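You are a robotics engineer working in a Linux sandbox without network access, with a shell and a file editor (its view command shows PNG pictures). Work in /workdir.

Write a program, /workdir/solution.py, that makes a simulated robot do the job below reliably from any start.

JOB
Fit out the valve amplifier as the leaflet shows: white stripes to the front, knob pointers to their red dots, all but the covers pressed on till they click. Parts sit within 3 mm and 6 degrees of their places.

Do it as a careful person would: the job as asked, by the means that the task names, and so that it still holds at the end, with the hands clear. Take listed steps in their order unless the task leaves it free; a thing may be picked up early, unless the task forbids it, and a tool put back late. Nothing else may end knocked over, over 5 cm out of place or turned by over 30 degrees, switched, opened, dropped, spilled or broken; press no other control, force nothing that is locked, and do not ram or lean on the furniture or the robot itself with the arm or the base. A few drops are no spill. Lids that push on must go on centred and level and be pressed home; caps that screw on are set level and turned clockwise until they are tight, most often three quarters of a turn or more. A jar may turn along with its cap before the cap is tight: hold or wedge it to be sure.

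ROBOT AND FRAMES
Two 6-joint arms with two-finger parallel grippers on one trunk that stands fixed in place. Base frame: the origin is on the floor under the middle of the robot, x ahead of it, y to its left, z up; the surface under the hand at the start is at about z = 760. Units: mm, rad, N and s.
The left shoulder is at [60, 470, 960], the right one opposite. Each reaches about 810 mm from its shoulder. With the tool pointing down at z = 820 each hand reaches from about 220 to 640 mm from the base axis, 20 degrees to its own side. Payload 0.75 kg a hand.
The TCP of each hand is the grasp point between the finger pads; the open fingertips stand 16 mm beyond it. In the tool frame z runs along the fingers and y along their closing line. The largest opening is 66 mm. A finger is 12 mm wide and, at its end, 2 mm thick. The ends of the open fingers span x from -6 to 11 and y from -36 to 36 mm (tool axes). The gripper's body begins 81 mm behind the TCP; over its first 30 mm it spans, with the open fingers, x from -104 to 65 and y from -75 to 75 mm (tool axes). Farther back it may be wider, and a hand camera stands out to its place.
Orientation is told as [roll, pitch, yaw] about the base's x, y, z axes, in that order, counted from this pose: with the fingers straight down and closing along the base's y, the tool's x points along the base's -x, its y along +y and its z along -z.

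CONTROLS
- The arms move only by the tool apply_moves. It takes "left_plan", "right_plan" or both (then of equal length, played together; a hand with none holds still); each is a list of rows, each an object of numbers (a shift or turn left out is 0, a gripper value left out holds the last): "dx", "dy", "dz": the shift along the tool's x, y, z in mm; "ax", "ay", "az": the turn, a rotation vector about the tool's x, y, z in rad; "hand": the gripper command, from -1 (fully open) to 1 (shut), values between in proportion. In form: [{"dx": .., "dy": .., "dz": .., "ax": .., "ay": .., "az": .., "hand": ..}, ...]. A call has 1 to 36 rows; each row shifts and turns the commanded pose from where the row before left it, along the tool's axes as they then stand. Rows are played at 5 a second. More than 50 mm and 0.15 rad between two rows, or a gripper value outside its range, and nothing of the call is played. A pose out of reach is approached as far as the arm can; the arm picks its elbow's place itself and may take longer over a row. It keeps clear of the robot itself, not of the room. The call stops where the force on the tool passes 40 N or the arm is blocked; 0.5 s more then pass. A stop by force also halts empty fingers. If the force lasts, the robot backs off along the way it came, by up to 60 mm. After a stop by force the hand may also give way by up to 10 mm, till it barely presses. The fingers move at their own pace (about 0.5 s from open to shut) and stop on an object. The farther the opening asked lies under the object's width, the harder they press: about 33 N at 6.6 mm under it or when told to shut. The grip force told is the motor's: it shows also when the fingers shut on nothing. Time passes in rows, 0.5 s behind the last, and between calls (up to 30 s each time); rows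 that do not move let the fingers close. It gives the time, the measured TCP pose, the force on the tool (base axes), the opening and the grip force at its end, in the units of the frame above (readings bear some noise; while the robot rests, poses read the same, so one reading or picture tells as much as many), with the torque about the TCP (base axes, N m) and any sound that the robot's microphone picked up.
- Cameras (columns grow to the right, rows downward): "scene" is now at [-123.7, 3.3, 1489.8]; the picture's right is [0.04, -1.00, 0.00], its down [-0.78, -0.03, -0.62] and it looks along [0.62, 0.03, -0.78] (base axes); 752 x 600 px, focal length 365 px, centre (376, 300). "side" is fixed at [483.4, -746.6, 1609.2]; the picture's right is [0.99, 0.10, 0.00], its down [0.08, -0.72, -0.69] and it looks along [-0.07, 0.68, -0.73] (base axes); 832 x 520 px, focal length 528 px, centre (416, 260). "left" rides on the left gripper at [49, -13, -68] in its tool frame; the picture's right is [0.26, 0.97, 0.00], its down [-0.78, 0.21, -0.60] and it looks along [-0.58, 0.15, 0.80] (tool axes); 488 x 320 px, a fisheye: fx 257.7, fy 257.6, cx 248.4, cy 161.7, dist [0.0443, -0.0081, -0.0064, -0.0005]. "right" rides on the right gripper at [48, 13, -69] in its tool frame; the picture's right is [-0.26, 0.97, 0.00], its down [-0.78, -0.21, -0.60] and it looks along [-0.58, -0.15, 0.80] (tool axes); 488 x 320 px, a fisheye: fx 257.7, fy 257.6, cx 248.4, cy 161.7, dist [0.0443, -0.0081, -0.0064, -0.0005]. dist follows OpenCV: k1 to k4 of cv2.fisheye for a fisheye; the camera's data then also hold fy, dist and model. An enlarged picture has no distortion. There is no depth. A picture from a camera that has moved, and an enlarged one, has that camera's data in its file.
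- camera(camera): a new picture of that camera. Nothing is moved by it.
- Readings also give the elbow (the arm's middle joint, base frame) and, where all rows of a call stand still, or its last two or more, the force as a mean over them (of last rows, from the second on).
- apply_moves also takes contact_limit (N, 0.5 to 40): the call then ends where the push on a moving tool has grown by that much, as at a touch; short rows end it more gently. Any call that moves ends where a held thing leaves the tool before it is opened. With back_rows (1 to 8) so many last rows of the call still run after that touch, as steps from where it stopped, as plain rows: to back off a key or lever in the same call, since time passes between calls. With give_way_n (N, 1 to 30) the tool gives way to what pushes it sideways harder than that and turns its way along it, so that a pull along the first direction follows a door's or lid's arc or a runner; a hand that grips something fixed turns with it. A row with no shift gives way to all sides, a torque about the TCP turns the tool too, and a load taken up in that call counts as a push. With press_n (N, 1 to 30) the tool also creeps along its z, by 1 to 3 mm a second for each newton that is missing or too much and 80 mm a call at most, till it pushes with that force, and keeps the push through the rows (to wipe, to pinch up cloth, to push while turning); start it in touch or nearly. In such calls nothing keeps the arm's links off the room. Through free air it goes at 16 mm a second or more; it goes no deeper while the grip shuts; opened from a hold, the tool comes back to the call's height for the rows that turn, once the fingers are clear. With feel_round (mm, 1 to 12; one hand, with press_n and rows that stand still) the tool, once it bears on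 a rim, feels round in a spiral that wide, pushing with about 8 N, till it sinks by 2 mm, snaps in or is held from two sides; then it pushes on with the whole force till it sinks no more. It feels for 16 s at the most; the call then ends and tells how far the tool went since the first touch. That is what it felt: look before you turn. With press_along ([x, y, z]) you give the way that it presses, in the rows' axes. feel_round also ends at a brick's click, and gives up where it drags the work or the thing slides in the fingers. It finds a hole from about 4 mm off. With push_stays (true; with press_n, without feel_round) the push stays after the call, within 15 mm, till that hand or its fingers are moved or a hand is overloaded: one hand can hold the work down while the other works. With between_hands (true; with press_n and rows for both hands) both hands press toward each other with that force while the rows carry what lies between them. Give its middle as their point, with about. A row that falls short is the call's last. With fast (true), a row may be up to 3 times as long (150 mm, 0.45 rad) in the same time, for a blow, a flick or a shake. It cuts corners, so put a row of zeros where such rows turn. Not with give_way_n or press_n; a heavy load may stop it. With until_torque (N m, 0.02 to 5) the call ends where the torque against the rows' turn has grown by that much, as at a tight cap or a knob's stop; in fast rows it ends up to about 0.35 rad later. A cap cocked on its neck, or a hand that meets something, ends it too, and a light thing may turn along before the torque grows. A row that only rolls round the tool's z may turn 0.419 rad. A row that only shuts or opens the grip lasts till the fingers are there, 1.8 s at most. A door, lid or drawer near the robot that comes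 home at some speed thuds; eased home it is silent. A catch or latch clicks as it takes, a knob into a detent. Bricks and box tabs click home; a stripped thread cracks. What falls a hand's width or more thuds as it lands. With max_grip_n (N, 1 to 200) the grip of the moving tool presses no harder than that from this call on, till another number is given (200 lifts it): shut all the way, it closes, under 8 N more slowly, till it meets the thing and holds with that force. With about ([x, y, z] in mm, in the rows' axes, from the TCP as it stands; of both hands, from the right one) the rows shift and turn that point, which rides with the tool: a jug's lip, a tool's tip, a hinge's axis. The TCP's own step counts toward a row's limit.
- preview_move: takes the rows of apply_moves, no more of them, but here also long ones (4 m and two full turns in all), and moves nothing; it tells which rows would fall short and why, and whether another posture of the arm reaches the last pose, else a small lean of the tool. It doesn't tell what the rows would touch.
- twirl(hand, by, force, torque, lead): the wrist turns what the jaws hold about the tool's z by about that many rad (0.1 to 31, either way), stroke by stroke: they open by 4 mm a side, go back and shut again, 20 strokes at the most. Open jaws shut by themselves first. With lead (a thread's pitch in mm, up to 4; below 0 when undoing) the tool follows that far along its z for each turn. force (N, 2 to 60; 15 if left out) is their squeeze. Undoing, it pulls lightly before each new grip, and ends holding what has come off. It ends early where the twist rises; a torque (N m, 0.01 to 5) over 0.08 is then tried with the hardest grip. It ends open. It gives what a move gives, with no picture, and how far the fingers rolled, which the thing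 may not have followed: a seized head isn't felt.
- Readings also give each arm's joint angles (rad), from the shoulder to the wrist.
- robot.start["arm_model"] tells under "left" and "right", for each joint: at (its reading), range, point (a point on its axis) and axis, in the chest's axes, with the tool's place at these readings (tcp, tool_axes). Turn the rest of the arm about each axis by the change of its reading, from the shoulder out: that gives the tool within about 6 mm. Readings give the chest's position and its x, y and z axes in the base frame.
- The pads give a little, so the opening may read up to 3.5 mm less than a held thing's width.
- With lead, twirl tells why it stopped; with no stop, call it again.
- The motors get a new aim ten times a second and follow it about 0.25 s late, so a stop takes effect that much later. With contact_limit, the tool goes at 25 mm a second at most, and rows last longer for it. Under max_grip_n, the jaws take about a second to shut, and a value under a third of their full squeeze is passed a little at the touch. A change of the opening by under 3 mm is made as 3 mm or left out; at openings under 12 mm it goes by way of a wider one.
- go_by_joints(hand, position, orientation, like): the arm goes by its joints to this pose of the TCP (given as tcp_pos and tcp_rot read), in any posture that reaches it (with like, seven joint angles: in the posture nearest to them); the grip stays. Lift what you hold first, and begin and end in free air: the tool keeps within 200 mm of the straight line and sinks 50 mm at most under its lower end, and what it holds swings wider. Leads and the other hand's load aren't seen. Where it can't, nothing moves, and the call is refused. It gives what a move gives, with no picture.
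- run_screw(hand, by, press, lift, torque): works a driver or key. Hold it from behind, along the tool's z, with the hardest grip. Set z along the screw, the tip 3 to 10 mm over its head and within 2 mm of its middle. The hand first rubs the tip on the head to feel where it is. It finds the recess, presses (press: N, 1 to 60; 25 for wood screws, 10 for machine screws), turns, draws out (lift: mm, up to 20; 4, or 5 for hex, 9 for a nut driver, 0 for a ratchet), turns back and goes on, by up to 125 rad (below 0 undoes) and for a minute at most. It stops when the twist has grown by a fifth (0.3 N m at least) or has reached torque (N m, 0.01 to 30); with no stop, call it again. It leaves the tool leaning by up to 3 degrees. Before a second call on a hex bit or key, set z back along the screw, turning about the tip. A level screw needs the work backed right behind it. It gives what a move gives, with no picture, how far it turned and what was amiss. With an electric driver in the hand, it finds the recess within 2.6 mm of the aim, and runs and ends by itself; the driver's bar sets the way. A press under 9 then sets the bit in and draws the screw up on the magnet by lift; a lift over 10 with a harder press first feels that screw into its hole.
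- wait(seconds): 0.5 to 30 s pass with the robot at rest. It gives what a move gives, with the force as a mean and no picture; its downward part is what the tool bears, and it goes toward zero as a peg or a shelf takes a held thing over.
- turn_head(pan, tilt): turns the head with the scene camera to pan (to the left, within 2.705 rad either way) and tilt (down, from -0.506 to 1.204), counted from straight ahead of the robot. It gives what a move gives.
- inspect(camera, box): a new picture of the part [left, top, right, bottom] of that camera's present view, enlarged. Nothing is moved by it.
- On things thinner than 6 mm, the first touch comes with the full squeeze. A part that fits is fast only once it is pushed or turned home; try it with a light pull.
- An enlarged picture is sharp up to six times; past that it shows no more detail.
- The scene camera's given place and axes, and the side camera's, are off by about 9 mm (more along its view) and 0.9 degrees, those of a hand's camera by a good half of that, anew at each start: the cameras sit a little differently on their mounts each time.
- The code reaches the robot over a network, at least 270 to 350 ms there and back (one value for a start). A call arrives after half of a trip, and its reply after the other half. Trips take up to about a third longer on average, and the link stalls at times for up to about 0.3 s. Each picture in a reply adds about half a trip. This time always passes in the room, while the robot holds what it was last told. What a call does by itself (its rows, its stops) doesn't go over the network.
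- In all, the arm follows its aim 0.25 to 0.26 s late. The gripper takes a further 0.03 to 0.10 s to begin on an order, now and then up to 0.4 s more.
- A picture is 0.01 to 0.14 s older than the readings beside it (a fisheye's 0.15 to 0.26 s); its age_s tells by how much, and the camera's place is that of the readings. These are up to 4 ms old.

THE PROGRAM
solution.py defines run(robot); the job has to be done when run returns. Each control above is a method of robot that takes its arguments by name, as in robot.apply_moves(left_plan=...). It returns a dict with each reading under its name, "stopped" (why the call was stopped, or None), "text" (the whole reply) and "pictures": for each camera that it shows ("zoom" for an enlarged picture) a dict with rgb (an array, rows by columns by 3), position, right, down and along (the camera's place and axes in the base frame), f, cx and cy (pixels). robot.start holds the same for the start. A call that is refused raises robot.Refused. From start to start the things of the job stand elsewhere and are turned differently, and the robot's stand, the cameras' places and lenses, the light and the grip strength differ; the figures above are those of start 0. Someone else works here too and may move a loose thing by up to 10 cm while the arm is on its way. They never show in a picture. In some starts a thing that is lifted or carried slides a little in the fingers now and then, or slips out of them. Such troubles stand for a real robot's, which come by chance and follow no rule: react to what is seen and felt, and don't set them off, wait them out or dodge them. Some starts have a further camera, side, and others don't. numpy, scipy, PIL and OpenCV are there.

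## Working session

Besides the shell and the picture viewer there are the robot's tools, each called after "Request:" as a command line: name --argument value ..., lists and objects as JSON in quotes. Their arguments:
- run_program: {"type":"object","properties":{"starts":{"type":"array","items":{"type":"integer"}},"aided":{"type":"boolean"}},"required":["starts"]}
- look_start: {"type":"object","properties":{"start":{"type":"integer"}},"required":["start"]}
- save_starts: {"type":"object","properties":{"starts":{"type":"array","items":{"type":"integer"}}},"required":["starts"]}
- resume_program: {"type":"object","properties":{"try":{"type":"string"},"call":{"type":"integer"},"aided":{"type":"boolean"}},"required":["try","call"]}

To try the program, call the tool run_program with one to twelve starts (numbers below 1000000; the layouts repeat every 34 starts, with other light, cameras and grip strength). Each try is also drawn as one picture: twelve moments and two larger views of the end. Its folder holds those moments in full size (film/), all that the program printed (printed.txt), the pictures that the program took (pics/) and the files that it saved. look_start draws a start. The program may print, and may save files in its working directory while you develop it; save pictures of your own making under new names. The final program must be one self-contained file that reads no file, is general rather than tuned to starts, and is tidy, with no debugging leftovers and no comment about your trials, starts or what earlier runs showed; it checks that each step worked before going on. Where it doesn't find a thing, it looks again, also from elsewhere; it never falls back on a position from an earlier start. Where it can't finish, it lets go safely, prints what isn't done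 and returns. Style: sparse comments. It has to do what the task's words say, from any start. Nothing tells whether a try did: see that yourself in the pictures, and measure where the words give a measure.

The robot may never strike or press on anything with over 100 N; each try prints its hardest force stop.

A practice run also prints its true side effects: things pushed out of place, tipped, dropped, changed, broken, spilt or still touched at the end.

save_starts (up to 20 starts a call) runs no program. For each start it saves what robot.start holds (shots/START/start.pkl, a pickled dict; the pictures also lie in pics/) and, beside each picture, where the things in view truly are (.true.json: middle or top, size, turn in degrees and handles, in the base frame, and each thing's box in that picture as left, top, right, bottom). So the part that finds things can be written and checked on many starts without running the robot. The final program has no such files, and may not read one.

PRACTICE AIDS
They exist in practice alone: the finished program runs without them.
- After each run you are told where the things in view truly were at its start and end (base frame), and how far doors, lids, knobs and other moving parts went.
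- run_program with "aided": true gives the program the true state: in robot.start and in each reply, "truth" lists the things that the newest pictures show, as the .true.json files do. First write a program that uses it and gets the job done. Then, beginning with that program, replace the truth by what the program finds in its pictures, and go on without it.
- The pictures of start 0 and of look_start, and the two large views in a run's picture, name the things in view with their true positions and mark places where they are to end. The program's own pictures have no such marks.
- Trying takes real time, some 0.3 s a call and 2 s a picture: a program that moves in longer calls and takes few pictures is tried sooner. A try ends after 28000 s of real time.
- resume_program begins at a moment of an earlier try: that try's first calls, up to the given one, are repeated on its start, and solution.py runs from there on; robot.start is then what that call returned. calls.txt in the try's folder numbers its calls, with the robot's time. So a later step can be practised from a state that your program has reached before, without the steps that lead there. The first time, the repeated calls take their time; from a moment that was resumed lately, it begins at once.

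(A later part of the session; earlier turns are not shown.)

```bash
cd /workdir && cat dev/lib.py dev/j.py dev/debug.py; for s in 136 14 355 368; do echo == $s; grep -vE "still|press " runs/035_start$s/notes.txt | cut -c1-170 | awk -F'[][|]' '$2<1250' | tail -22; done
```

```text
import glob,pickle,sys,os,time
for f in sorted(glob.glob('/workdir/src/*.py'))+['/workdir/dev/debug.py']: exec(compile(open(f).read(),f,'exec'))
np.set_printoptions(precision=2,suppress=True,linewidth=200)
KINDS_BY={k.name:k for k in(COVER,CAPACITOR,RECTIFIER,POWER,DRIVER,KNOB,SHIELD,TRAY,MAT)}
START0=pickle.load(open('/workdir/shots/0/start.pkl','rb'))
class Entry(dict):
    def __missing__(e,k):
        assert k=='v',k
        if 'jpg' in e['pic']:e['pic']['rgb']=cv2.imdecode(e['pic']['jpg'],1)
        if 'call' in e['pic']:e['pic']['rgb']=cv2.imread(e['files'][e['pic']['call']])[:,:,::-1]
        v=e['v']=View(e['pic']);v.pose=e['pose'];v.camera=e['cam']
        for a,T,w,q in zip(e['A'],e['tools'],e['widths'],e['qs']):
            h=gripper_solids(T,w+2);v.robot+=h[:1] if a.name==e['cam'] else h+arm_solids(a,q)
        return v
def load(run):
    D=pickle.load(open(f'/workdir/runs/{run}/log.pkl','rb'));D['A']=[Arm(n,START0) for n in('left','right')]
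    for a,x in zip(D['A'],D['arms']):a.base,a.offsets,a.mount=x;a.q=PARK;a.restart(a.links(PARK)[-1])
    files=[f for f in sorted(glob.glob(f'/workdir/runs/{run}/pics/*.png'),key=lambda f:int(os.path.basename(f).split('_')[0])) if '/000_' not in f]
    D['log']=[Entry(e,A=D['A'],files=files) for e in D['log']]
    return D
def survey_of(D):return [e['v'] for e in D['log'] if e['tag']=='survey' or 'survey_views' in e['tag']]
def sheet(ims,n,name,w=None):
    if w:ims=[cv2.resize(i,(w,int(w*i.shape[0]/i.shape[1])),interpolation=cv2.INTER_AREA) for i in ims]
    H=max(i.shape[0] for i in ims);W=max(i.shape[1] for i in ims)
    ims=[np.pad(i,((0,H-i.shape[0]),(0,W-i.shape[1]),(0,0))) for i in ims];ims+=[ims[0]*0]*(-len(ims)%n)
    cv2.imwrite('/workdir/v/'+name,np.vstack([np.hstack(ims[i:i+n]) for i in range(0,len(ims),n)])[:,:,::-1].clip(0,255).astype('u1'))
def overlay(v,items,solids=[],crop=None,out=400):
    im=v.rgb;o=np.zeros(2);k=1
    if crop is not None:
        c,size=crop;uv=v.project(c);h=size/2/norm(c-v.pose[:3,3])*v.focal[0];o=uv-h;k=out/2/h
        im=cv2.warpAffine(im,np.array([[k,0,-o[0]*k],[0,k,-o[1]*k]]),(out,out),flags=cv2.INTER_CUBIC)
    im=np.ascontiguousarray(im.clip(0,255).astype('u1'))
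    for kind,pose in items:
        p=apply(pose,kind.outline(apply(inverse(pose),v.pose[:3,3]))[0]);p=p[in_sight(v,p,solids)]
        for u in (v.project(p)-o)*k:cv2.circle(im,tuple(int(x*8) for x in u),6,(0,255,0),-1,cv2.LINE_AA,3)
    return im
sys.path.insert(0,'/workdir/dev');import kin
def plot(series,w=620,h=330,title='',line=False):
    im=np.full((h,w,3),255,'u1');P=np.concatenate([np.c_[x,y] for x,y in series]);lo,hi=P.min(0),P.max(0);d=(hi-lo)*.06+1e-9;lo,hi=lo-d,hi+d
    f=lambda x,y:(int((x-lo[0])/(hi[0]-lo[0])*w),int(h-(y-lo[1])/(hi[1]-lo[1])*h))
    for ax in(0,1):
        st=10**np.floor(np.log10((hi-lo)[ax]/3));st*=5 if (hi-lo)[ax]/st>20 else 2 if (hi-lo)[ax]/st>10 else 1
        for v in np.arange(np.ceil(lo[ax]/st),hi[ax]/st)*st:
            a,b=(f(v,lo[1]),f(v,hi[1])) if ax==0 else (f(lo[0],v),f(hi[0],v));cv2.line(im,a,b,(220,220,220));cv2.putText(im,f'{v:g}',(a[0]+1,a[1]-2),0,.35,(0,0,0))
    for (x,y),c in zip(series,[(220,0,0),(0,0,220),(0,160,0),(220,140,0),(160,0,160),(0,160,160),(0,0,0),(120,120,120)]*5):
        for i,p in enumerate(zip(x,y)):
            cv2.circle(im,f(*p),2,c,-1)
            if line and i:cv2.line(im,f(x[i-1],y[i-1]),f(*p),c)
    cv2.putText(im,title,(40,14),0,.5,(0,0,0));cv2.rectangle(im,(0,0),(w-1,h-1),(0,0,0));return im
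def fitpics(D,i,out=330,size=None,which='by'):
    f=D['fits'][i];k=KINDS_BY[f['kind']];S=CHASSIS+[s for n,p in f['others'] for s in KINDS_BY[n].solids(p)];c=apply(f['pose'],k.length/2*Z)
    return [overlay(D['log'][n]['v'],[(k,f['by'].get(n,f['pose']) if which=='by' else f[which])] if which else [],S,(c,size or k.length+30),out) for n in f['views']]
def socket_offsets(v,search=6):
    out=[];step=.25;g=plane_grid(0,10.6,step)
    tp=(np.clip((norm(g[:,:,None]-PIN_HOLES).min(2)-1.5)/.8+.5,0,1)*(0.35+0.65*np.clip((norm(g)-4.2)/1.5+0.5,0,1))).astype('f4')
    for i,s in enumerate(SOCKETS):
        if not v.inside(v.project(s+PIN_HOLES)).all():continue
        sc=cv2.matchTemplate(v.sample(v.green,plane_grid(s,10.6+search,step)),tp,cv2.TM_CCOEFF_NORMED);a,b=np.unravel_index(sc.argmax(),sc.shape)
        if sc[a,b]>.75:out.append((i,(np.array([a,b])-(len(sc)-1)/2)*step))
    return out
def recal(D):
    "old logs: take joint angles from the pictures' told poses and calibrate again"
    for k,a in enumerate(D['A']):
        E=[e for e in D['log'] if e['cam']==a.name]
        M=np.array([inverse(a.shoulder@a.links(e['qs'][k])[-1])@e['v'].told for e in E]);m=M[0]@nudge(np.median([nudge_of(inverse(M[0])@x) for x in M],0));S=[]
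        for e in E:
            e['q2']=a.solve(inverse(a.shoulder)@e['v'].told@inverse(m))
            if (e['tag']=='cal' or 'calibrate_arm' in e['tag']) and (mk:=locate_camera(e['v'])):S.append((e['q2'],e['v'],*mk))
        a.res=calibrate(a,S,shift(*a.base[:2,3],199.9),m)
        for e in E:
            T=a.pose_at(e['q2']);e['v'].pose=T@a.mount;e['v'].robot=gripper_solids(T,e['widths'][k]+2)[:1]
def sv(n):
    S=pickle.load(open(f'/workdir/sv/{n}.pkl','rb'));V=[]
    for pic,pose,cam,robot in S['views']:
        if 'jpg' in pic:pic['rgb']=cv2.imdecode(pic['jpg'],1)
        v=View(pic);v.pose,v.camera,v.robot=pose,cam,robot;V.append(v)
    P=[]
    for name,pose,keyed,share,truth in S['parts']:p=Part(KINDS_BY[name],pose);p.keyed,p.share,p.truth=keyed,share,truth;P.append(p)
    A=[Arm(n,START0) for n in('left','right')]
    for a,x in zip(A,S['arms']):a.base,a.offsets,a.mount=x;a.q=PARK;a.restart(a.links(PARK)[-1])
    return V,P,A
SV=sorted(int(os.path.basename(f)[:-4]) for f in glob.glob('/workdir/sv/*.pkl'))
def found(n):
    D=pickle.load(open(f'/workdir/sv/{n}.found','rb'));F=[]
    for k,T,keyed in D['parts']:F.append(Part(KINDS_BY[k],T));F[-1].keyed=keyed
    return F,[Part(k,T) for k,T in zip((TRAY,MAT),D['mats'])]
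def topmap(F,M,labels={},k=1.4):
    c=M[0].centre;im=np.full((int(330*k),int(270*k),3),255,'u1');f=lambda p:np.stack([(c[1]+140-p[...,1])*k,(c[0]+160-p[...,0])*k],-1).astype('i4')
    for s in M[0].solids():cv2.polylines(im,[cv2.convexHull(f(s.surface(3 if s.radius else 50)))],True,(150,100,40),1)
    for p in F:
        col={CAPACITOR:(60,90,255),DRIVER:(230,40,40),RECTIFIER:(160,100,20)}.get(p.kind,(90,90,90))
        for s in p.solids():cv2.polylines(im,[cv2.convexHull(f(s.surface(3)))],True,col,2)
    for p,t in labels.items():cv2.putText(im,t,tuple(map(int,f(p.centre)-[14,-4])),0,.45,(0,0,0),1)
    return im
exec(open('/workdir/dev/lib.py').read())
STEPS=[[s for s in SLOTS if s.kind is k] for k in dict.fromkeys(s.kind for s in SLOTS)]
class J(Job):
    def __init__(s,D,S):
        s.arms=D['A'];s.rng=np.random.default_rng(0)
        s.loose=[Part(KINDS_BY[n],T) for n,T in S['loose']];s.fitted=[Part(KINDS_BY[n],T) for n,T in S['fitted']];s.mats=[Part(k,T) for k,T in zip((TRAY,MAT),S['mats'])]
    def say(s,*a):print(*a)
    def upto(j,steps):
        j.fitted=[Part(sl.kind,sl.pose) for st in STEPS[:steps] for sl in st];done={p.kind for p in j.fitted}
        j.loose=[p for p in j.loose if p.kind not in done]
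import sys,pickle,time,traceback
np.set_printoptions(suppress=True,linewidth=200)
def from_truth(views,truth,W):
    K={k.name:k for k in(COVER,CAPACITOR,RECTIFIER,POWER,DRIVER,KNOB,SHIELD)};parts=[];A=[];B=[]
    truth=[t for t in truth if t['name'] in K]
    for t in sorted(truth,key=lambda t:(t['tilt']>30,t['size'][2])):
        k=K[t['name']];c=apply(W,t['centre'])
        if A:
            w=1/(norm(np.array(A)-c)+50)**2;c=c+w@(np.array(B)-A)/w.sum()*[1,1,0]
        vs=[v for v in views if v.inside(v.project(c),15) and (v.dist is None or norm(v.pose[:3,3]-c)<520)];S=CHASSIS+[s for p in parts for s in p.solids()]
        if t['tilt']<30:
            f=fit_edges(k,shift(*c)@turn(2,np.radians(t['yaw']))@shift(z=-k.length/2),vs,S,shift(*c),np.array([4,4,1,1,1,3.]))
        else:
            fs=[fit_edges(k,shift(*c)@turn(2,h)@turn(1,np.radians(t['tilt']))@shift(z=-k.length/2),vs[:4],S,shift(*c),np.array([2,2,1,2,2,12.])) for h in np.arange(16)*PI/8]
            f=max(fs,key=lambda f:f.share);f=fit_edges(k,f.pose,vs,S,shift(*c),np.array([2,2,1,3,3,5.]))
        p=Part(k,f.pose);adopt_fit(p,f,S);p.share=f.share;p.truth=t;parts.append(p)
        if t['tilt']<30:A.append(apply(W,t['centre']));B.append(p.centre)
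    return parts
class Spy:
    def __init__(s,robot,job):s.r=robot;s.n=s.np=0;s.job=job;s.start=robot.start;s.Refused=robot.Refused;s.last=robot.start;s.truth=robot.start.get('truth')
    def __getattr__(s,n):
        def f(**k):
            s.n+=1;r=getattr(s.r,n)(**k);s.np+=len(r.get('pictures') or {})
            if 't' in r:s.last=r
            if r.get('truth'):s.truth=r['truth']
            if n in('apply_moves','go_by_joints','wait'):
                ex=[l for l in r['text'].split('\n') if not l.startswith(('t:','left_','right_','chest','head','stops so far','hardest press','left joints','right joints'))]
                if s.n%150==0:s.job.save()
                if ex:s.job.say('TEXT',n[:4],*[l[:110] for l in ex])
            return r
        return f
class Debug(Job):
    def __init__(s,robot):
        s.f=open('notes.txt','w');s.log=[];s.fits=[];s.servo=[];s.presses=[];s.extra={};s.t0=time.process_time()
        super().__init__(Spy(robot,s))
    def say(s,*a):
        print(' '.join(f"[{s.robot.last['t']:.0f}|{time.process_time()-s.t0:.0f}] {' '.join(str(np.round(x,2 if np.size(x)==1 else 1) if isinstance(x,(np.ndarray,float,np.floating)) else x) for x in a)}".split()),file=s.f,flush=True)
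    def note_view(s,v,pic):
        pic=dict(pic);pic.pop('rgb');pic['call']=s.robot.np-1;v.n=len(s.log)
        s.log.append(dict(cam=v.camera,tag=[f.name for f in traceback.extract_stack()[-6:-2]],t=s.robot.last['t'],pic=pic,pose=v.pose,tools=[b.pose for b in s.arms],qs=[b.q for b in s.arms],widths=[b.width for b in s.arms],truth=s.robot.truth))
    def note_fit(s,part,fit,views):
        m=''
        if part.kind not in(COVER,SHIELD) and fit.count:
            sc,w=mark_contrast(part.kind,fit,s.things(part));m=f'mark {(sc.argmax()+180)%360-180} {sc.max():.2f}'
        s.say(' fit',len(s.fits),nudge_of(inverse(part.pose)@fit.pose),fit.share,fit.count,m,*[norm((p-fit.pose)[:3,3]) for p in fit.by_view.values()])
        s.fits.append(dict(kind=part.kind.name,start=part.pose,pose=fit.pose,views=[v.n for v in views],slack=[v.slack for v in views],by={v.n:p for v,p in fit.by_view.items()},others=[(p.kind.name,p.pose) for p in s.loose+s.fitted+s.mats if p is not part]))
    def note_servo(s,a,path):
        s.servo.append(dict(arm=a.name,q=a.q,aim=a.aim,heading=a.heading,step=path[-1]-path[max(len(path)-2,0)],goal=path[-1],t=s.robot.last['t'],err=nudge_of(inverse(a.pose_at(path[-1]))@a.pose),werr=(a.pose-a.pose_at(path[-1]))[:3,3],n=len(path),load=a.part and a.part.kind.name,F=a.force,T=s.robot.last[a.name+'_ft_torque']))
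    def note_press(s,a,force,start):
        s.presses.append(dict(arm=a.name,q=a.q,aim=a.aim,heading=a.heading,force=force,F=a.force,T=s.robot.last[a.name+'_ft_torque'],hold=a.hold,start=start,pose=a.pose))
        s.say('  press',force,(a.pose-start)[:3,3],nudge_of(a.pose@inverse(start))[3:],'F',a.force)
    def note_plan(s,part,plan):
        s.say('PLAN',part.kind.name,part.centre,'up' if part.upright else 'lying',part.keyed,plan.arm.name,plan.cost,*[f'h{apply(g,PAD[:3,3])[2]:.0f}/t{np.degrees(np.arccos(np.clip(-g[2,2],-1,1))):.0f}' for g in plan.grasps])
    def note_still(s,part,fit):
        d=norm((fit.pose-part.pose)[:3,3]);s.extra.setdefault('still',[]).append((part.kind.name,part.pose,fit.pose,fit.share,fit.count,len(s.log)))
        if fit.count>=50 and (fit.share<.24 or d>4):s.say('STILL?',part.kind.name,part.centre,fit.share,fit.count,d)
    def note_survey(s,views):
        s.extra.setdefault('surveys',[]).append(dict(views=[v.n for v in views],loose=[(p.kind.name,p.pose) for p in s.loose],fitted=[(p.kind.name,p.pose) for p in s.fitted],mats=[p.pose for p in s.mats]))
        s.say('SURVEY missing',*[k.name for k in s.missing()],'min',min([p.score for p in s.loose if hasattr(p,'score')],default=0.),'mats',*[np.r_[m.centre[:2],np.degrees(np.arctan2(m.pose[1,0],m.pose[0,0]))] for m in s.mats])
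    def truthW(s):
        o=np.mean([a.base[:3,3]-a.shoulder[:3,3] for a in s.arms],0);return shift(o[0],o[1],-760)
    def save(s):
        pickle.dump(dict(log=s.log,fits=s.fits,servo=s.servo,presses=s.presses,W=s.truthW(),arms=[(a.base,a.offsets,a.mount) for a in s.arms],truth=s.robot.start.get('truth'),**s.extra),open('log.pkl','wb'))
== 136
[594|90] settled 1 [1.4 0.3 1.4]
[596|90] widths 28.5 28.1
[603|91] SETBACK capacitor no free way
[603|91] PLAN capacitor [ -66.6 -186.1 174. ] lying True right 3.37 h54/t30
[603|93] SETBACK capacitor no free way
[603|93] PLAN capacitor [ -66.6 -186.1 174. ] lying True right 3.37 h54/t30
[603|94] SETBACK capacitor no free way
[603|95] ASIDE capacitor [ 52.1 -277.4 22.6] 0
[603|96] ASIDE capacitor [ 52.1 -277.4 22.6] 0
[603|98] PLAN capacitor [ -66.6 -186.1 174. ] lying True right 3.37 h54/t30
[603|99] SETBACK capacitor no free way
[603|99] PLAN capacitor [ -66.6 -186.1 174. ] lying True right 3.37 h54/t30
[603|101] SETBACK capacitor no free way
[603|101] PLAN capacitor [ -66.6 -186.1 174. ] lying True right 3.37 h54/t30
[603|102] SETBACK capacitor no free way
[603|102] ASIDE capacitor [ 52.1 -277.4 22.6] 0
[603|104] ASIDE capacitor [ 52.1 -277.4 22.6] 0
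[603|105] PLAN capacitor [ -66.6 -186.1 174. ] lying True right 3.37 h54/t30
[603|107] SETBACK capacitor no free way
[603|107] GAVE UP capacitor: no free way
[603|107] ASIDE capacitor [ 52.1 -277.4 22.6] 0
[603|109] ASIDE capacitor [ 52.1 -277.4 22.6] 0
== 14
[660|75] fit 22 [ 0. 0.1 -0. 0.3 -0. -0. ] 0.8 89 mark -2 0.99 0.0
[664|75] settled 0 [-0. 0.3 1.2]
[667|75] probe 0 [-0.2 0.4 -3.4 0.2 -0.1 0. ] [2.3 2.7 2.1]
[670|75] down [-0.1 0.8 2.5 -0.1 0.2 -0. ] [-0.6 -0.6 4. ]
[676|75] TEXT appl heard: snap
[693|75] fit 23 [-0.1 0.1 0.8 0. 0. -0. ] 0.88 132 mark 2 0.99 0.01
[693|75] CHECK capacitor True True [ 0.1 -0.1 0.8] 0.55
[723|77] fit 24 [ 0.1 -0.3 0.2 -0.4 0.9 -0. ] 0.68 559 mark 53 0.29 0.78 0.34 1.02 0.06 0.14
[723|77] study 0.55 False 0.0
[723|78] PLAN capacitor [-91. 315.3 23.5] lying False left 14.51 h53/t90 h21/t135 h42/t15
[736|78] fit 25 [ 0. -0.1 -0.5 0. 0.5 0. ] 0.68 229 mark 178 0.09 0.0 0.24
[743|78] pick pick [-0.2 -0.3 -0.4 0.1 -0.1 -0.4] [2.1 0.3 2.6]
[743|78] settled 0 [ 0.1 -0.3 0.5]
[745|78] width 28.2
[749|78] fit 26 [ 0.2 0.6 -0.1 1.1 -0.4 0. ] 0.65 217 mark 179 0.07 0.01 0.23
[752|79] TEXT appl heard: thud, thud, thud stopped in row 6 (left hand): the held thing left the tool; the commanded pose is now the measured one
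[754|79] SETBACK capacitor the arm was stopped on its way
[868|93] SURVEY missing capacitor min 0.37 mats [ 0.5 279.9 -0. ] [ 7.2 -288.9 1.1]
[994|110] SURVEY missing capacitor min 0.37 mats [ 0.5 279.9 -0. ] [ 7.2 -288.9 1.1]
[1109|123] SURVEY missing capacitor min 0.37 mats [ 0.3 280. 0. ] [ 7.7 -289.3 1.1]
[1231|130] SURVEY missing capacitor min 0.37 mats [ 0.3 280. 0. ] [ 7.7 -289.3 1.1]
[1231|130] SETBACK capacitor the part was not found
== 355
[569|59] fit 16 [-0.5 0. -0.2 -0.2 0.8 0. ] 0.65 158 mark 132 0.05 0.02 0.26
[577|59] fit 17 [ 0. -0. -0.1 0.1 -0.4 -0. ] 0.64 203 mark -44 0.34 0.03 1.08
[577|60] PLAN capacitor [-27.5 99.6 295. ] lying True left 6.47 h20/t90 h53/t30
[592|60] fit 18 [-0.2 0.1 -0.1 -0. 0.1 0. ] 0.77 336 mark 175 0.07 0.0 0.3 0.38
[600|60] meet [-0.2 -1. 0.7 0. -0.2 0. ]
[600|60] settled 0 [ 1.1 0.5 -0.1]
[603|60] widths 28.5 27.8
[616|60] fit 19 [ 0.2 -0.1 -0.1 -0.1 -0.3 0. ] 0.8 214 mark -46 0.18 0.0 0.15
[620|60] TEXT appl heard: thud stopped in row 5 (right hand): the held thing left the tool; the commanded pose is now the measured one
[621|60] SETBACK capacitor the arm was stopped on its way
[739|80] SURVEY missing capacitor min 0.39 mats [ 20.8 279.7 3.7] [ 0.7 -284.9 -0. ]
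[860|100] SURVEY missing capacitor min 0.39 mats [ 20.8 279.7 3.7] [ 0.7 -284.9 -0. ]
[979|117] SURVEY missing capacitor min 0.39 mats [ 20.9 280.2 3.7] [ 0.9 -284.9 -0. ]
[1101|125] SURVEY missing capacitor min 0.39 mats [ 20.9 280.2 3.7] [ 0.9 -284.9 -0. ]
[1101|125] PLAN capacitor [111.5 358.1 42.1] up True left 10.56 h52/t60
[1118|125] fit 20 [-0. 0. 0.2 0. -0.2 -0. ] 0.77 136 mark 0 0.98 0.0 0.37
[1125|126] pick pick [-0.8 0.2 -0.3 -0.2 0.1 -0.3] [-4. 1.5 4.1]
[1125|126] settled 0 [0.2 0.1 0.8]
[1128|126] width 28.0
[1131|126] TEXT appl stopped in row 6 (left hand): the held thing left the tool; the commanded pose is now the measured one
[1132|126] SETBACK capacitor the part slipped out
[1249|140] SURVEY missing capacitor min 0.39 mats [ 20.9 280. 3.7] [ 0.3 -284.4 -0. ]
== 368
[54|1] cal 8 1.56
[102|3] cal 7 1.43
[215|53] SURVEY missing min 0.35 mats [ 8.3 281.3 2.9] [ -4.7 -274.6 8.1]
[215|54] SECURE valve shield [-108. -171.2 27.1]
[270|55] fit 0 [-0.8 -0.7 0.4 -0.7 0.9 -0.1] 0.67 599 0.46 0.63 0.26 0.8 0.47
[270|55] study 0.49 True 12.25
[287|55] fit 1 [ 1.2 0.7 0.3 0.2 0.1 -0.1] 0.73 194 0.01 1.3
[295|55] pick pick [ 0.3 -0.3 1.4 0.3 -0.1 0.3] [ 1.4 -2. 2.1]
[295|55] settled 0 [-0.4 0.1 -1.4]
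[298|55] width 35.0
[301|55] fit 2 [ 0. -0.3 -0.1 -0.6 0.1 0. ] 0.76 127 0.0
[301|56] SETBACK transformer cover there is no room to put the part down
[301|56] SETBACK transformer cover there is no room to put the part down
[301|57] SETBACK transformer cover there is no room to put the part down
[301|58] SETBACK transformer cover there is no room to put the part down
[301|59] SETBACK transformer cover there is no room to put the part down
[301|59] SETBACK transformer cover there is no room to put the part down
[301|61] SETBACK transformer cover there is no room to put the part down
[301|61] GAVE UP transformer cover: there is no room to put the part down
```

View /workdir/runs/035_start355/film.png

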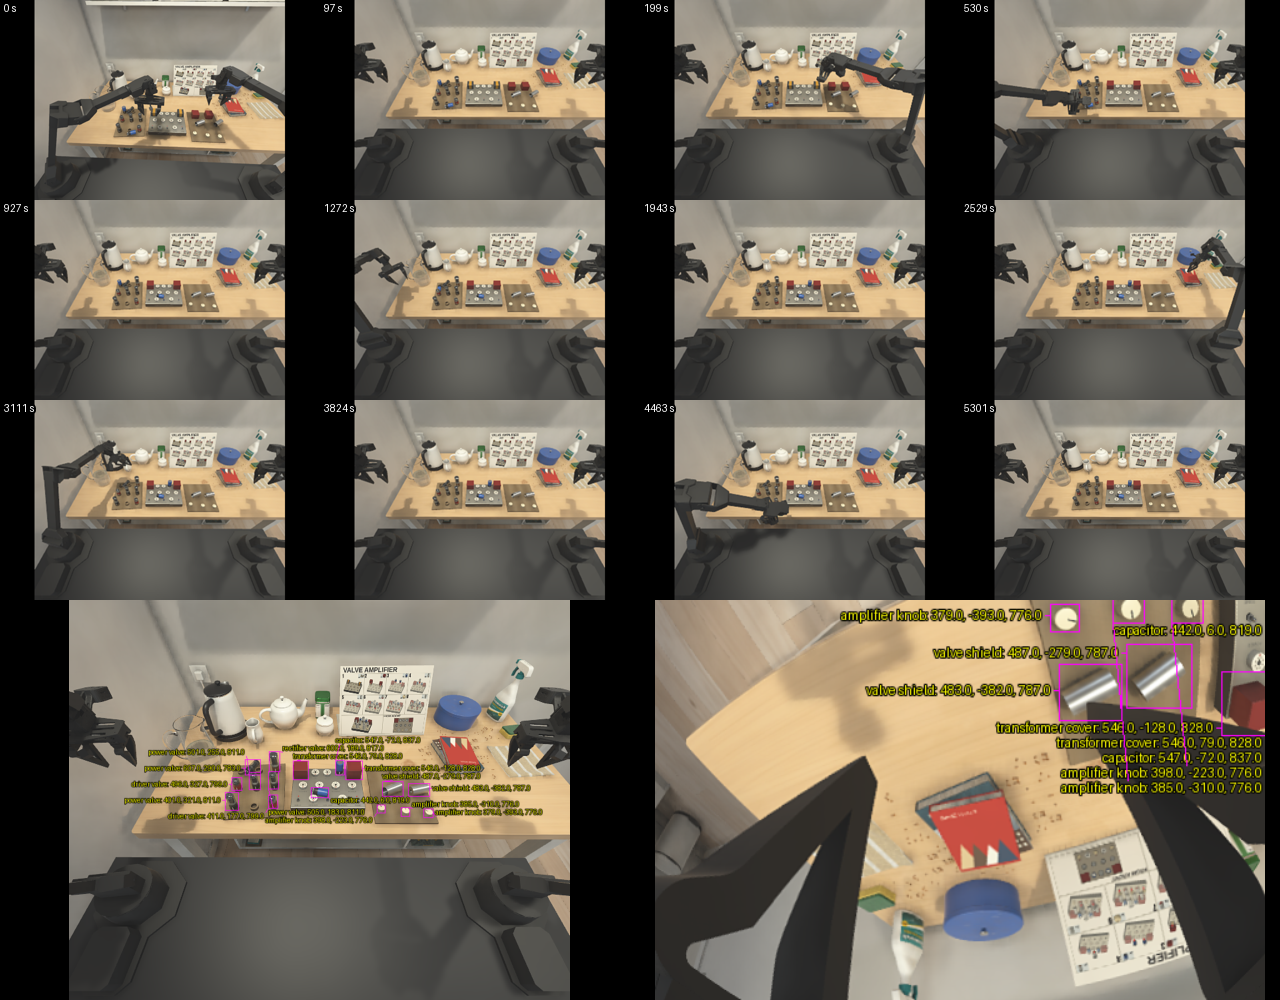

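```bash
cd /workdir && cat src/b_arm.py src/c_parts.py; grep -h "left the tool" runs/*/notes.txt | head -0; grep -B8 "left the tool" runs/*/notes.txt | grep -E "PLAN|width|left the|pick |ASIDE" | cut -c1-170
```

```text
# ---------------------------------------------------------------- the arms

UPPER_ARM = shift(59.55, 0, 300)
FOREARM = 300.0
WRIST_TO_TCP = 199.7
JOINT_LOW = np.array([-2.9, -1.6, 0.48, -2.9, 0.25, -2.95])
JOINT_HIGH = np.array([2.9, 1.17, 2.75, 2.9, 2.1, 2.95])
TOOL_DOWN = np.diag([-1.0, 1, -1])
FULL_OPENING = 66.0
ROLLS = np.array([True, False, False, True, False, True])
# Link, weight (N) and centre of mass.
WEIGHTS = ((1, 7.8, (42, 0, 210)), (2, 7.2, (0, 0, 190)), (4, 1.1, (0, 0, 45)), (5, 5.9, (-25, 0, 110)))
# By joint, in mrad or mrad per N m.
DROOP = np.array([0, 3.7, -1, 0, 0, 0])
SAG = np.array([5, 2.8, 2.3, 11, 5, 14])
FRICTION = np.array([3.2, 9.3, 5, 3.6, 4.1, 4.3])
LOAD_FRICTION = np.array([0, 1.55, 1.05, 0, 0, 0])
CREEP = np.array([0.6, 0.4, 1, 1, 1, 1]) / 1000
JITTER = np.array([0.7, 0.7, 0.7, 0.25, 0.25, 0.25])


class Arm:
    """Kinematics of one arm. Joint angles are those that the motors read."""

    def __init__(self, name, start):
        self.name = name
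        self.side = 1 if name == "left" else -1
        chest = frame(np.array(start["chest axes"]).T, start["chest position"])
        self.shoulder = chest @ shift(*start["arm_model"][name]["point"][1])
        self.base = self.shoulder
        self.offsets = np.zeros(6)
        self.read(start)
        self.lens = View(start["pictures"][name])
        self.mount = inverse(self.told) @ self.lens.told
        self.heading = np.zeros(6)
        self.restart(self.links(self.q)[-1])
        self.part = self.hold = None

    def read(self, reply):
        R = Rotation.from_euler("xyz", reply[self.name + "_tcp_rot"]).as_matrix() @ TOOL_DOWN
        self.told = frame(R, reply[self.name + "_tcp_pos"])
        self.q = self.solve(inverse(self.shoulder) @ self.told)
        self.width = reply[self.name + "_width"]
        self.force = np.array(reply[self.name + "_contact_force"])

    def links(self, q):
        """The frames of the six joints and of the tool, from the shoulder."""
        s = -self.side
        waist = turn(2, s * q[..., 0])
        upper = waist @ turn(1, q[..., 1])
        elbow = upper @ UPPER_ARM @ turn(1, q[..., 2])
        forearm = elbow @ shift(z=FOREARM) @ turn(2, s * q[..., 3])
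        wrist = forearm @ turn(1, q[..., 4])
        roll = wrist @ turn(2, s * q[..., 5])
        return waist, upper, elbow, forearm, wrist, roll, roll @ shift(z=WRIST_TO_TCP)

    def solve(self, T):
        s = -self.side
        wrist = T[..., :3, 3] - WRIST_TO_TCP * T[..., :3, 2]
        upper, crank = norm(UPPER_ARM[:3, 3]), np.arctan2(UPPER_ARM[0, 3], UPPER_ARM[2, 3])
        waist = np.arctan2(wrist[..., 1], wrist[..., 0])
        bend = np.arccos(np.clip((norm(wrist) ** 2 - upper ** 2 - FOREARM ** 2) / (2 * upper * FOREARM), -1, 0.975))
        lean = (np.arctan2(norm(wrist[..., :2]), wrist[..., 2])
                - np.arctan2(FOREARM * np.sin(bend), upper + FOREARM * np.cos(bend)))
        M = turn(1, -lean - bend) @ turn(2, -waist) @ T
        return np.stack([s * waist, lean - crank, bend + crank, s * np.arctan2(M[..., 1, 2], M[..., 0, 2]),
                         np.arccos(np.clip(M[..., 2, 2], -1, 1)), s * np.arctan2(M[..., 2, 1], -M[..., 2, 0])], -1)

    def pose_at(self, q):
        return self.base @ self.links(q + self.offsets)[-1]

    def joints_for(self, pose):
        return self.solve(inverse(self.base) @ pose) - self.offsets

    @property
    def pose(self):
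        return self.pose_at(self.q)

    def jacobian(self, q, point):
        """How each joint moves a point (given from the shoulder) and turns the tool, as a nudge per rad."""
        links = np.array(self.links(q)[:6])
        axes = np.where(ROLLS[:, None], -self.side * links[:, :3, 2], links[:, :3, 1])
        return np.c_[np.cross(axes, point - links[:, :3, 3]), 100 * axes].T

    def lag(self, q, load=0):
        """How far weight, friction and a further load (N m) leave the joints from their aims."""
        links = self.links(q + 0.001 * np.eye(7, 6))
        energy = sum(weight * links[k][:, 2] @ [*centre, 1] for k, weight, centre in WEIGHTS)
        load = load + energy[6] - energy[:6]
        return (DROOP + SAG * load - self.heading * (FRICTION + LOAD_FRICTION * abs(load))) / 1000

    def restart(self, command):
        """The robot has set its commanded pose anew, to about this one."""
        spread = self.jacobian(self.q, np.zeros(3)) * 0.004
        self.command, self.doubt = command, spread @ spread.T

    def track_command(self):
        """A Kalman update of the commanded pose from where a free move has ended."""
        moving = abs(self.heading) == 1
        effect = np.linalg.inv(self.jacobian(self.q, np.zeros(3)))[moving]
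        jitter = (np.linalg.inv(self.jacobian(self.q, self.command[:3, 3])) * JITTER)[moving]
        surprise = (self.q - self.aim - self.lag(self.q))[moving]
        if norm((self.jacobian(self.q, self.command[:3, 3])[:3, moving] @ surprise)) > 4:
            self.restart(self.command)
        weight = np.linalg.inv(effect @ self.doubt @ effect.T + jitter @ jitter.T + 1e-6 * np.eye(len(surprise)))
        gain = self.doubt @ effect.T @ weight
        self.command = nudge(gain @ surprise) @ self.command
        self.doubt = self.doubt - gain @ effect @ self.doubt + np.diag(0.03 * JITTER) ** 2

    def load_from(self, q, point, force):
        """The joint torques from a force on this point of the tool."""
        return force @ self.base[:3, :3] @ self.jacobian(q, apply(self.links(q)[-1], point))[:3] / 1000

    @property
    def aim(self):
        return self.solve(self.command)

    def rows(self, aims):
        """Turns joint aims into rows of apply_moves, rounded as the robot rounds them."""
        rows = []
        for aim in aims:
            parts = 2
            while parts > 1:
                way = nudge_of(inverse(self.command) @ self.links(aim)[-1])
                parts = int(max(norm(way[:3]) / 49, norm(way[3:]) / 14.7)) + 1
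                step = (way / parts).round(1)
                self.command = self.command @ nudge(step)
                rows.append(dict(zip(("dx", "dy", "dz", "ax", "ay", "az"), (step / [1, 1, 1, 100, 100, 100]).tolist())))
        return rows

    def aims_along(self, path):
        aims = []
        for q, step in zip(path, np.diff(np.r_[[self.q], path], axis=0)):
            self.heading = np.clip(step / CREEP, -1, 1) if step.any() else self.heading
            aims.append(q - self.lag(q))
        return aims


def joint_margin(q):
    return np.minimum(q - JOINT_LOW, JOINT_HIGH - q).min(-1)


def calibrate(arm, sightings, base, mount):
    """Fits the arm's base, joint offsets and camera mount to its sightings of the chassis."""
    spread = np.r_[30, 30, 2, 0.6, 0.6, 5, 2, 2, 8, 5, 8, 5, 5, 6, 1, 1, 1]
    joints = np.array([s[0] for s in sightings])

    def adopt(x):
        arm.base = base @ nudge(x[:6])
        arm.offsets = np.r_[0, x[6:11]] / 100
        arm.mount = mount @ nudge(x[11:])

    def misfit(x):
        adopt(x)
        cameras = inverse(arm.pose_at(joints) @ arm.mount)
        errors = [(view.pixel(apply(camera, points)) - pixels).ravel() * 7 / np.sqrt(len(points))
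                  for camera, (_, view, points, pixels) in zip(cameras, sightings)]
        return np.concatenate(errors + [x / spread])

    fit = least_squares(misfit, np.zeros(len(spread)), loss="soft_l1")
    adopt(fit.x)
    return np.sqrt(2 * fit.cost / len(sightings))


# ---------------------------------------------------------------- solids

class Solid:
    """An upright box with rounded vertical edges; without flat sides it is a cylinder."""

    def __init__(self, pose, low, high, radius=0.0, half=(0, 0)):
        self.pose = pose @ shift(z=(low + high) / 2)
        self.into = inverse(self.pose)
        self.centre = self.pose[:3, 3]
        self.half = np.array([*half, (high - low) / 2])
        self.radius = radius
        self.reach = np.hypot(norm(self.half[:2]) + radius, self.half[2])

    def distance(self, points):
        x, y, z = np.moveaxis(abs(apply(self.into, points)) - self.half, -1, 0)
        return corner_distance(corner_distance(x, y) - self.radius, z)

    def surface(self, step):
        if self.radius:
            ring = self.radius * circle(np.linspace(0, 2 * PI, int(7 * self.radius / step) + 4, endpoint=False))
            heights = np.linspace(-self.half[2], self.half[2], int(2 * self.half[2] / step) + 2)
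            points = [ring + z * Z for z in heights] + [ring[::2] / 2 + z * Z for z in heights[[0, -1]]]
            return apply(self.pose, np.concatenate(points))
        axes = [np.linspace(-h, h, int(2 * h / step) + 2) for h in self.half]
        grid = np.stack(np.meshgrid(*axes), -1).reshape(-1, 3)
        return apply(self.pose, grid[np.isclose(abs(grid), self.half).any(1)])


def corner_distance(a, b):
    return np.minimum(np.maximum(a, b), 0) + np.sqrt(np.maximum(a, 0) ** 2 + np.maximum(b, 0) ** 2)


def block(pose, x, y, z):
    return Solid(pose @ shift(sum(x) / 2, sum(y) / 2), *z, half=((x[1] - x[0]) / 2, (y[1] - y[0]) / 2))


def distance_to(solids, points, limit=40.0):
    flat = points.reshape(-1, 3)
    result = np.full(len(flat), limit)
    square = (flat * flat).sum(1)
    for solid in solids:
        near = np.flatnonzero(square - 2 * flat @ solid.centre < (solid.reach + limit) ** 2 - solid.centre @ solid.centre)
        result[near] = np.minimum(result[near], solid.distance(flat[near]))
    return result.reshape(points.shape[:-1])


class Fingers:
    DEPTH = np.array([-72, -55, -40, -20, 0, 8, 16])
    BACK = np.array([-20, -27, -24, -17, -8, -4.5, -1.5])
    FRONT = np.array([20, 29, 25, 17.5, 11.5, 10, 8.5])
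    THICKNESS = np.array([31, 28, 25, 18, 9.5, 6, 2.5])

    def __init__(self, pose, opening, sweep):
        self.pose, self.into, self.gap, self.sweep = pose, inverse(pose), opening / 2, sweep / 2
        self.centre, self.reach = apply(pose, -35 * Z), 80

    def section(self, z):
        return (np.interp(z, self.DEPTH, table) for table in (self.BACK, self.FRONT, self.THICKNESS + self.sweep))

    def distance(self, points):
        x, y, z = np.moveaxis(apply(self.into, points), -1, 0)
        back, front, thickness = self.section(z)
        across = np.maximum(self.gap - abs(y), (abs(y) - self.gap - thickness) * 0.92)
        return corner_distance(corner_distance(np.maximum(back - x, x - front) * 0.93, across), abs(z + 28) - 44)

    def surface(self, step):
        points = []
        for z in (16, 11, 6, 0, -7, -14, -22, -30, -39, -48, -58):
            back, front, thickness = self.section(z)
            points += [[x, side * (self.gap + t), z] for x in np.linspace(back, front, int((front - back) / step) + 3)
                       for t in (0, thickness) for side in (1, -1)]
        return apply(self.pose, points)


def gripper_solids(pose, opening, sweep=0):
    return [Fingers(pose, opening, sweep),
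            block(pose, (-34, 28), (-76, 76), (-97, -71)),
            block(pose, (-114, 20), (-25, 25), (-135, -94)),
            block(pose, (28, 65), (-25, 25), (-100, -69)),
            Solid(pose, -232, -132, 34)]


def arm_solids(arm, q):
    links = arm.links(q + arm.offsets)
    return [block(arm.base @ links[1], (-30, 30), (-40, 40), (0, 300)),
            Solid(arm.base @ links[2], -70, FOREARM + 20, 42)]


TRANSFORMERS = np.array([[67, y, DECK_Z] for y in (103.2, -103.2)])
SHAFTS = np.array([[-66, y, DECK_Z] for y in (108, 0, -108)])
CHASSIS = ([Solid(shift(), 0, DECK_Z, half=(100, 135))]
           + [Solid(shift(*p), -13, 0, 15) for p in SOCKETS]
           + [Solid(shift(*p), 0, 43, half=(24, 24)) for p in TRANSFORMERS]
           + [Solid(shift(*p), 0, 15, 4) for p in SHAFTS])


# ---------------------------------------------------------------- the parts

class Round:
    """A kind of part that is turned about its z. Its x points to the stripe or pointer."""

    def __init__(self, name, profile):
        self.name = name
        self.z, self.r = np.array([row[:2] for row in profile], float).T
        self.colours = np.array([row[2] for row in profile[:-1]])
        self.length, self.radius = self.z[-1], self.r.max()
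        self.slopes = unit(np.stack([np.diff(self.z), -np.diff(self.r)], -1))
        self.sharp = (self.colours[1:] != self.colours[:-1]) | ((self.slopes[1:] * self.slopes[:-1]).sum(1) < 0.5)

    def solids(self, pose):
        pins = [Solid(pose, 0, self.z[0], 10)] if self.z[0] else []
        if "glass" not in self.colours:
            return [Solid(pose, self.z[0], self.length, self.radius)] + pins
        return pins + [Solid(pose, 11, 31, 14.8), Solid(pose, 31, self.length - 3.5, self.r[3]),
                       Solid(pose, self.length - 16, self.length, 0.65 * self.r[3])]

    def facing(self, eye, angles):
        """The cosine between each band's normal and the way to the eye, by band and angle."""
        out = circle(angles) @ eye - self.r[:-1, None]
        return (self.slopes[:, :1] * out + self.slopes[:, 1:] * (eye[2] - self.z[:-1, None])) / norm(eye)

    def skin(self, eye=None):
        """Points on the surface, or those that face an eye at this place, and their colours."""
        lengths = np.r_[0, np.cumsum(np.hypot(np.diff(self.z), np.diff(self.r)))]
        along = np.arange(2.5, lengths[-1], 4.0)
        band = np.searchsorted(lengths, along) - 1
        z, r = np.interp(along, lengths, self.z), np.interp(along, lengths, self.r)
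        angles = np.linspace(0, 2 * PI, 20, endpoint=False)
        seen = np.ones(len(angles), bool) if eye is None else self.facing(eye, angles)[band] > 0.35
        k, a = np.nonzero(seen & (r[:, None] > 5))
        return circle(angles[a]) * r[k, None] + z[k, None] * Z, self.colours[band[k]]

    def outline(self, eye):
        """Points on the edges that an eye at this place sees, and the edges' directions."""
        angles = np.linspace(0, 2 * PI, 40, endpoint=False)
        seen = self.facing(eye, angles) > 0
        k, a = np.nonzero((seen[1:] ^ seen[:-1]) | (seen[1:] & self.sharp[:, None]))
        points = [circle(angles[a]) * self.r[k + 1, None] + self.z[k + 1, None] * Z]
        ways = [circle(angles[a] + PI / 2)]
        for k in np.flatnonzero(np.diff(self.z) > 3):
            cosine = (self.r[k] - self.slopes[k, 1] / self.slopes[k, 0] * (eye[2] - self.z[k])) / (norm(eye[:2]) + 1e-6)
            if abs(cosine) < 0.97:
                for out in circle(np.arctan2(eye[1], eye[0]) + np.array([1, -1]) * np.arccos(cosine)):
                    a, b = (out * self.r[j] + self.z[j] * Z for j in (k, k + 1))
                    points.append(along_edge(a, b, eye))
                    ways.append(unit(b - a) + 0 * points[-1])
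        return np.concatenate(points), np.concatenate(ways)


def along_edge(a, b, eye):
    count = int(norm(np.cross(b - a, unit(eye - a))) / 2.3) + 1
    return a + (b - a) * ((np.arange(count) + 0.5) / count)[:, None]


class Box:
    def __init__(self, name, half, length):
        self.name, self.half, self.length, self.radius = name, half, length, max(half)

    def solids(self, pose):
        return [Solid(pose, 0, self.length, half=self.half)]

    def skin(self, eye=None):
        solid = self.solids(shift())[0]
        points = solid.surface(9)
        if eye is not None:
            points = points[solid.distance(points + 3 * unit(eye - points)) > 1]
        return points, np.full(len(points), "red")

    def outline(self, eye):
        half = np.array([*self.half, self.length / 2])
        middle, points, ways = half[2] * Z, [], []
        faces = [sign * axis for axis in (X, Y, Z) for sign in (1, -1)]
        for i, m in enumerate(faces):
            for n in faces[:i - i % 2]:
                if max((eye - middle - m * half) @ m, (eye - middle - n * half) @ n) > 0:
                    way = np.cross(m, n)
                    a, b = (middle + (m + n + end * way) * (half - 0.25) for end in (0.93, -0.93))
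                    points.append(along_edge(a, b, eye))
                    ways.append(way + 0 * points[-1])
        return np.concatenate(points), np.concatenate(ways)


class Tray(Box):
    RINGS = np.array([[x, y, MAT_Z] for x in (-95, 0, 95) for y in (-72, 0, 72)])
    INNER, OUTER, RIM = 10.5, 16.5, 12.0

    def solids(self, pose):
        return super().solids(pose) + [Solid(pose @ shift(*p), 0, self.RIM, self.OUTER) for p in self.RINGS]

    def outline(self, eye):
        points, ways = super().outline(eye)
        out = circle(np.arange(16) * PI / 8)
        rims = [p + radius * out + self.RIM * Z for p in self.RINGS for radius in (self.INNER, self.OUTER)]
        return np.concatenate([points[::4], *rims]), np.concatenate([ways[::4]] + [np.cross(Z, out)] * len(rims))


def valve(name, length, radius, colour):
    dome = [(length - drop, share * radius, "mirror") for drop, share in ((6.2, 0.97), (3, 0.73), (0.8, 0.39), (0, 0))]
    return Round(name, [(11, 0, colour), (11, 14.8, colour), (27, 14.8, "glass"),
                        (42 if radius > 15 else 29.9, radius, "glass"), (length - 8.7, radius, "glass"), *dome])


TRAY = Tray("tray", (140, 110), MAT_Z)
MAT = Box("mat", (140, 115), MAT_Z)
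COVER = Box("transformer cover", (27, 27), 48.0)
CAPACITOR = Round("capacitor", [(11, 0, "black"), (11, 14.8, "black"), (27, 14.8, "blue"), (61.6, 14.8, "blue"),
                                (63.2, 13.2, "blue"), (63.2, 11, "mirror"), (63.2, 0, "")])
RECTIFIER = valve("rectifier valve", 95.2, 17.9, "brown")
POWER = valve("power valve", 83.3, 14.5, "black")
DRIVER = valve("driver valve", 59.2, 13.75, "red")
KNOB = Round("amplifier knob", [(0, 0, "cream"), (0, 13.5, "cream"), (15.8, 13.5, "cream"), (16.5, 12.8, "cream"),
                                (16.5, 0, "")])
SHIELD = Round("valve shield", [(0, 0, "hollow"), (0, 16.9, "steel"), (0, 18.5, "steel"), (68, 18.5, "mirror"),
                                (68, 7, "hollow"), (68, 0, "")])
PLUGS = (CAPACITOR, RECTIFIER, POWER, DRIVER)


class Part:
    def __init__(self, kind, pose):
        self.kind, self.pose = kind, pose
        self.failures = 0
        self.forget_mark()

    def forget_mark(self):
        self.keyed = self.kind in (COVER, SHIELD)
        self.unseen = np.ones(360, bool)
        self.closed_end = 0.0

    @property
    def centre(self):
        return apply(self.pose, self.kind.length / 2 * Z)

    @property
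    def upright(self):
        return abs(self.pose[2, 2]) > 0.85

    def solids(self):
        return self.kind.solids(self.pose)


runs/030_start114/notes.txt-[215|60] PLAN transformer cover [ 94.6 -241.5 31.5] up True right 9.97 h36/t45 h34/t30
runs/030_start114/notes.txt-[260|60] pick pick [ 0.5 -0.3 0.6 0.5 0.3 -0. ] [-6. -1.7 2.4]
runs/030_start114/notes.txt-[263|60] width 53.0
runs/030_start114/notes.txt-[266|60] PLAN transformer cover [ 95.3 -239.7 61.4] up True right 8.08 h36/t45 h34/t30
runs/030_start114/notes.txt:[271|60] TEXT appl stopped in row 11 (right hand): the held thing left the tool; the commanded pose is now the measured one
runs/031_start14/notes.txt-[212|59] PLAN transformer cover [ 97.3 -232.1 31.9] up True right 9.97 h36/t45 h34/t30
runs/031_start14/notes.txt-[258|59] pick pick [ 1.1 -1.3 1.5 0.6 0.2 -0.4] [-3.9 -2.7 2.1]
runs/031_start14/notes.txt-[263|59] width 53.1
runs/031_start14/notes.txt-[267|60] PLAN transformer cover [ 95.2 -232. 60.3] up True right 8.08 h36/t45 h34/t30
runs/031_start14/notes.txt:[270|60] TEXT appl stopped in row 7 (right hand): the held thing left the tool; the commanded pose is now the measured one
runs/031_start156/notes.txt-[784|98] PLAN capacitor [ 42.1 343.3 22.7] lying False left 14.48 h17/t82 h55/t45
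runs/031_start156/notes.txt-[802|99] pick pick [-0.2 0. 0.8 -0. 0.2 -0. ] [ 1.2 -0.6 2.7]
runs/031_start156/notes.txt-[804|99] width 28.5
runs/031_start156/notes.txt:[807|99] TEXT appl stopped in row 6 (left hand): the held thing left the tool; the commanded pose is now the measured one
runs/035_start14/notes.txt-[723|78] PLAN capacitor [-91. 315.3 23.5] lying False left 14.51 h53/t90 h21/t135 h42/t15
runs/035_start14/notes.txt-[743|78] pick pick [-0.2 -0.3 -0.4 0.1 -0.1 -0.4] [2.1 0.3 2.6]
runs/035_start14/notes.txt-[745|78] width 28.2
runs/035_start14/notes.txt:[752|79] TEXT appl heard: thud, thud, thud stopped in row 6 (left hand): the held thing left the tool; the commanded pose is now the measured o
runs/035_start355/notes.txt-[577|60] PLAN capacitor [-27.5 99.6 295. ] lying True left 6.47 h20/t90 h53/t30
runs/035_start355/notes.txt-[603|60] widths 28.5 27.8
runs/035_start355/notes.txt:[620|60] TEXT appl heard: thud stopped in row 5 (right hand): the held thing left the tool; the commanded pose is now the measured one
runs/035_start355/notes.txt-[1101|125] PLAN capacitor [111.5 358.1 42.1] up True left 10.56 h52/t60
runs/035_start355/notes.txt-[1125|126] pick pick [-0.8 0.2 -0.3 -0.2 0.1 -0.3] [-4. 1.5 4.1]
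runs/035_start355/notes.txt-[1128|126] width 28.0
runs/035_start355/notes.txt:[1131|126] TEXT appl stopped in row 6 (left hand): the held thing left the tool; the commanded pose is now the measured one
```

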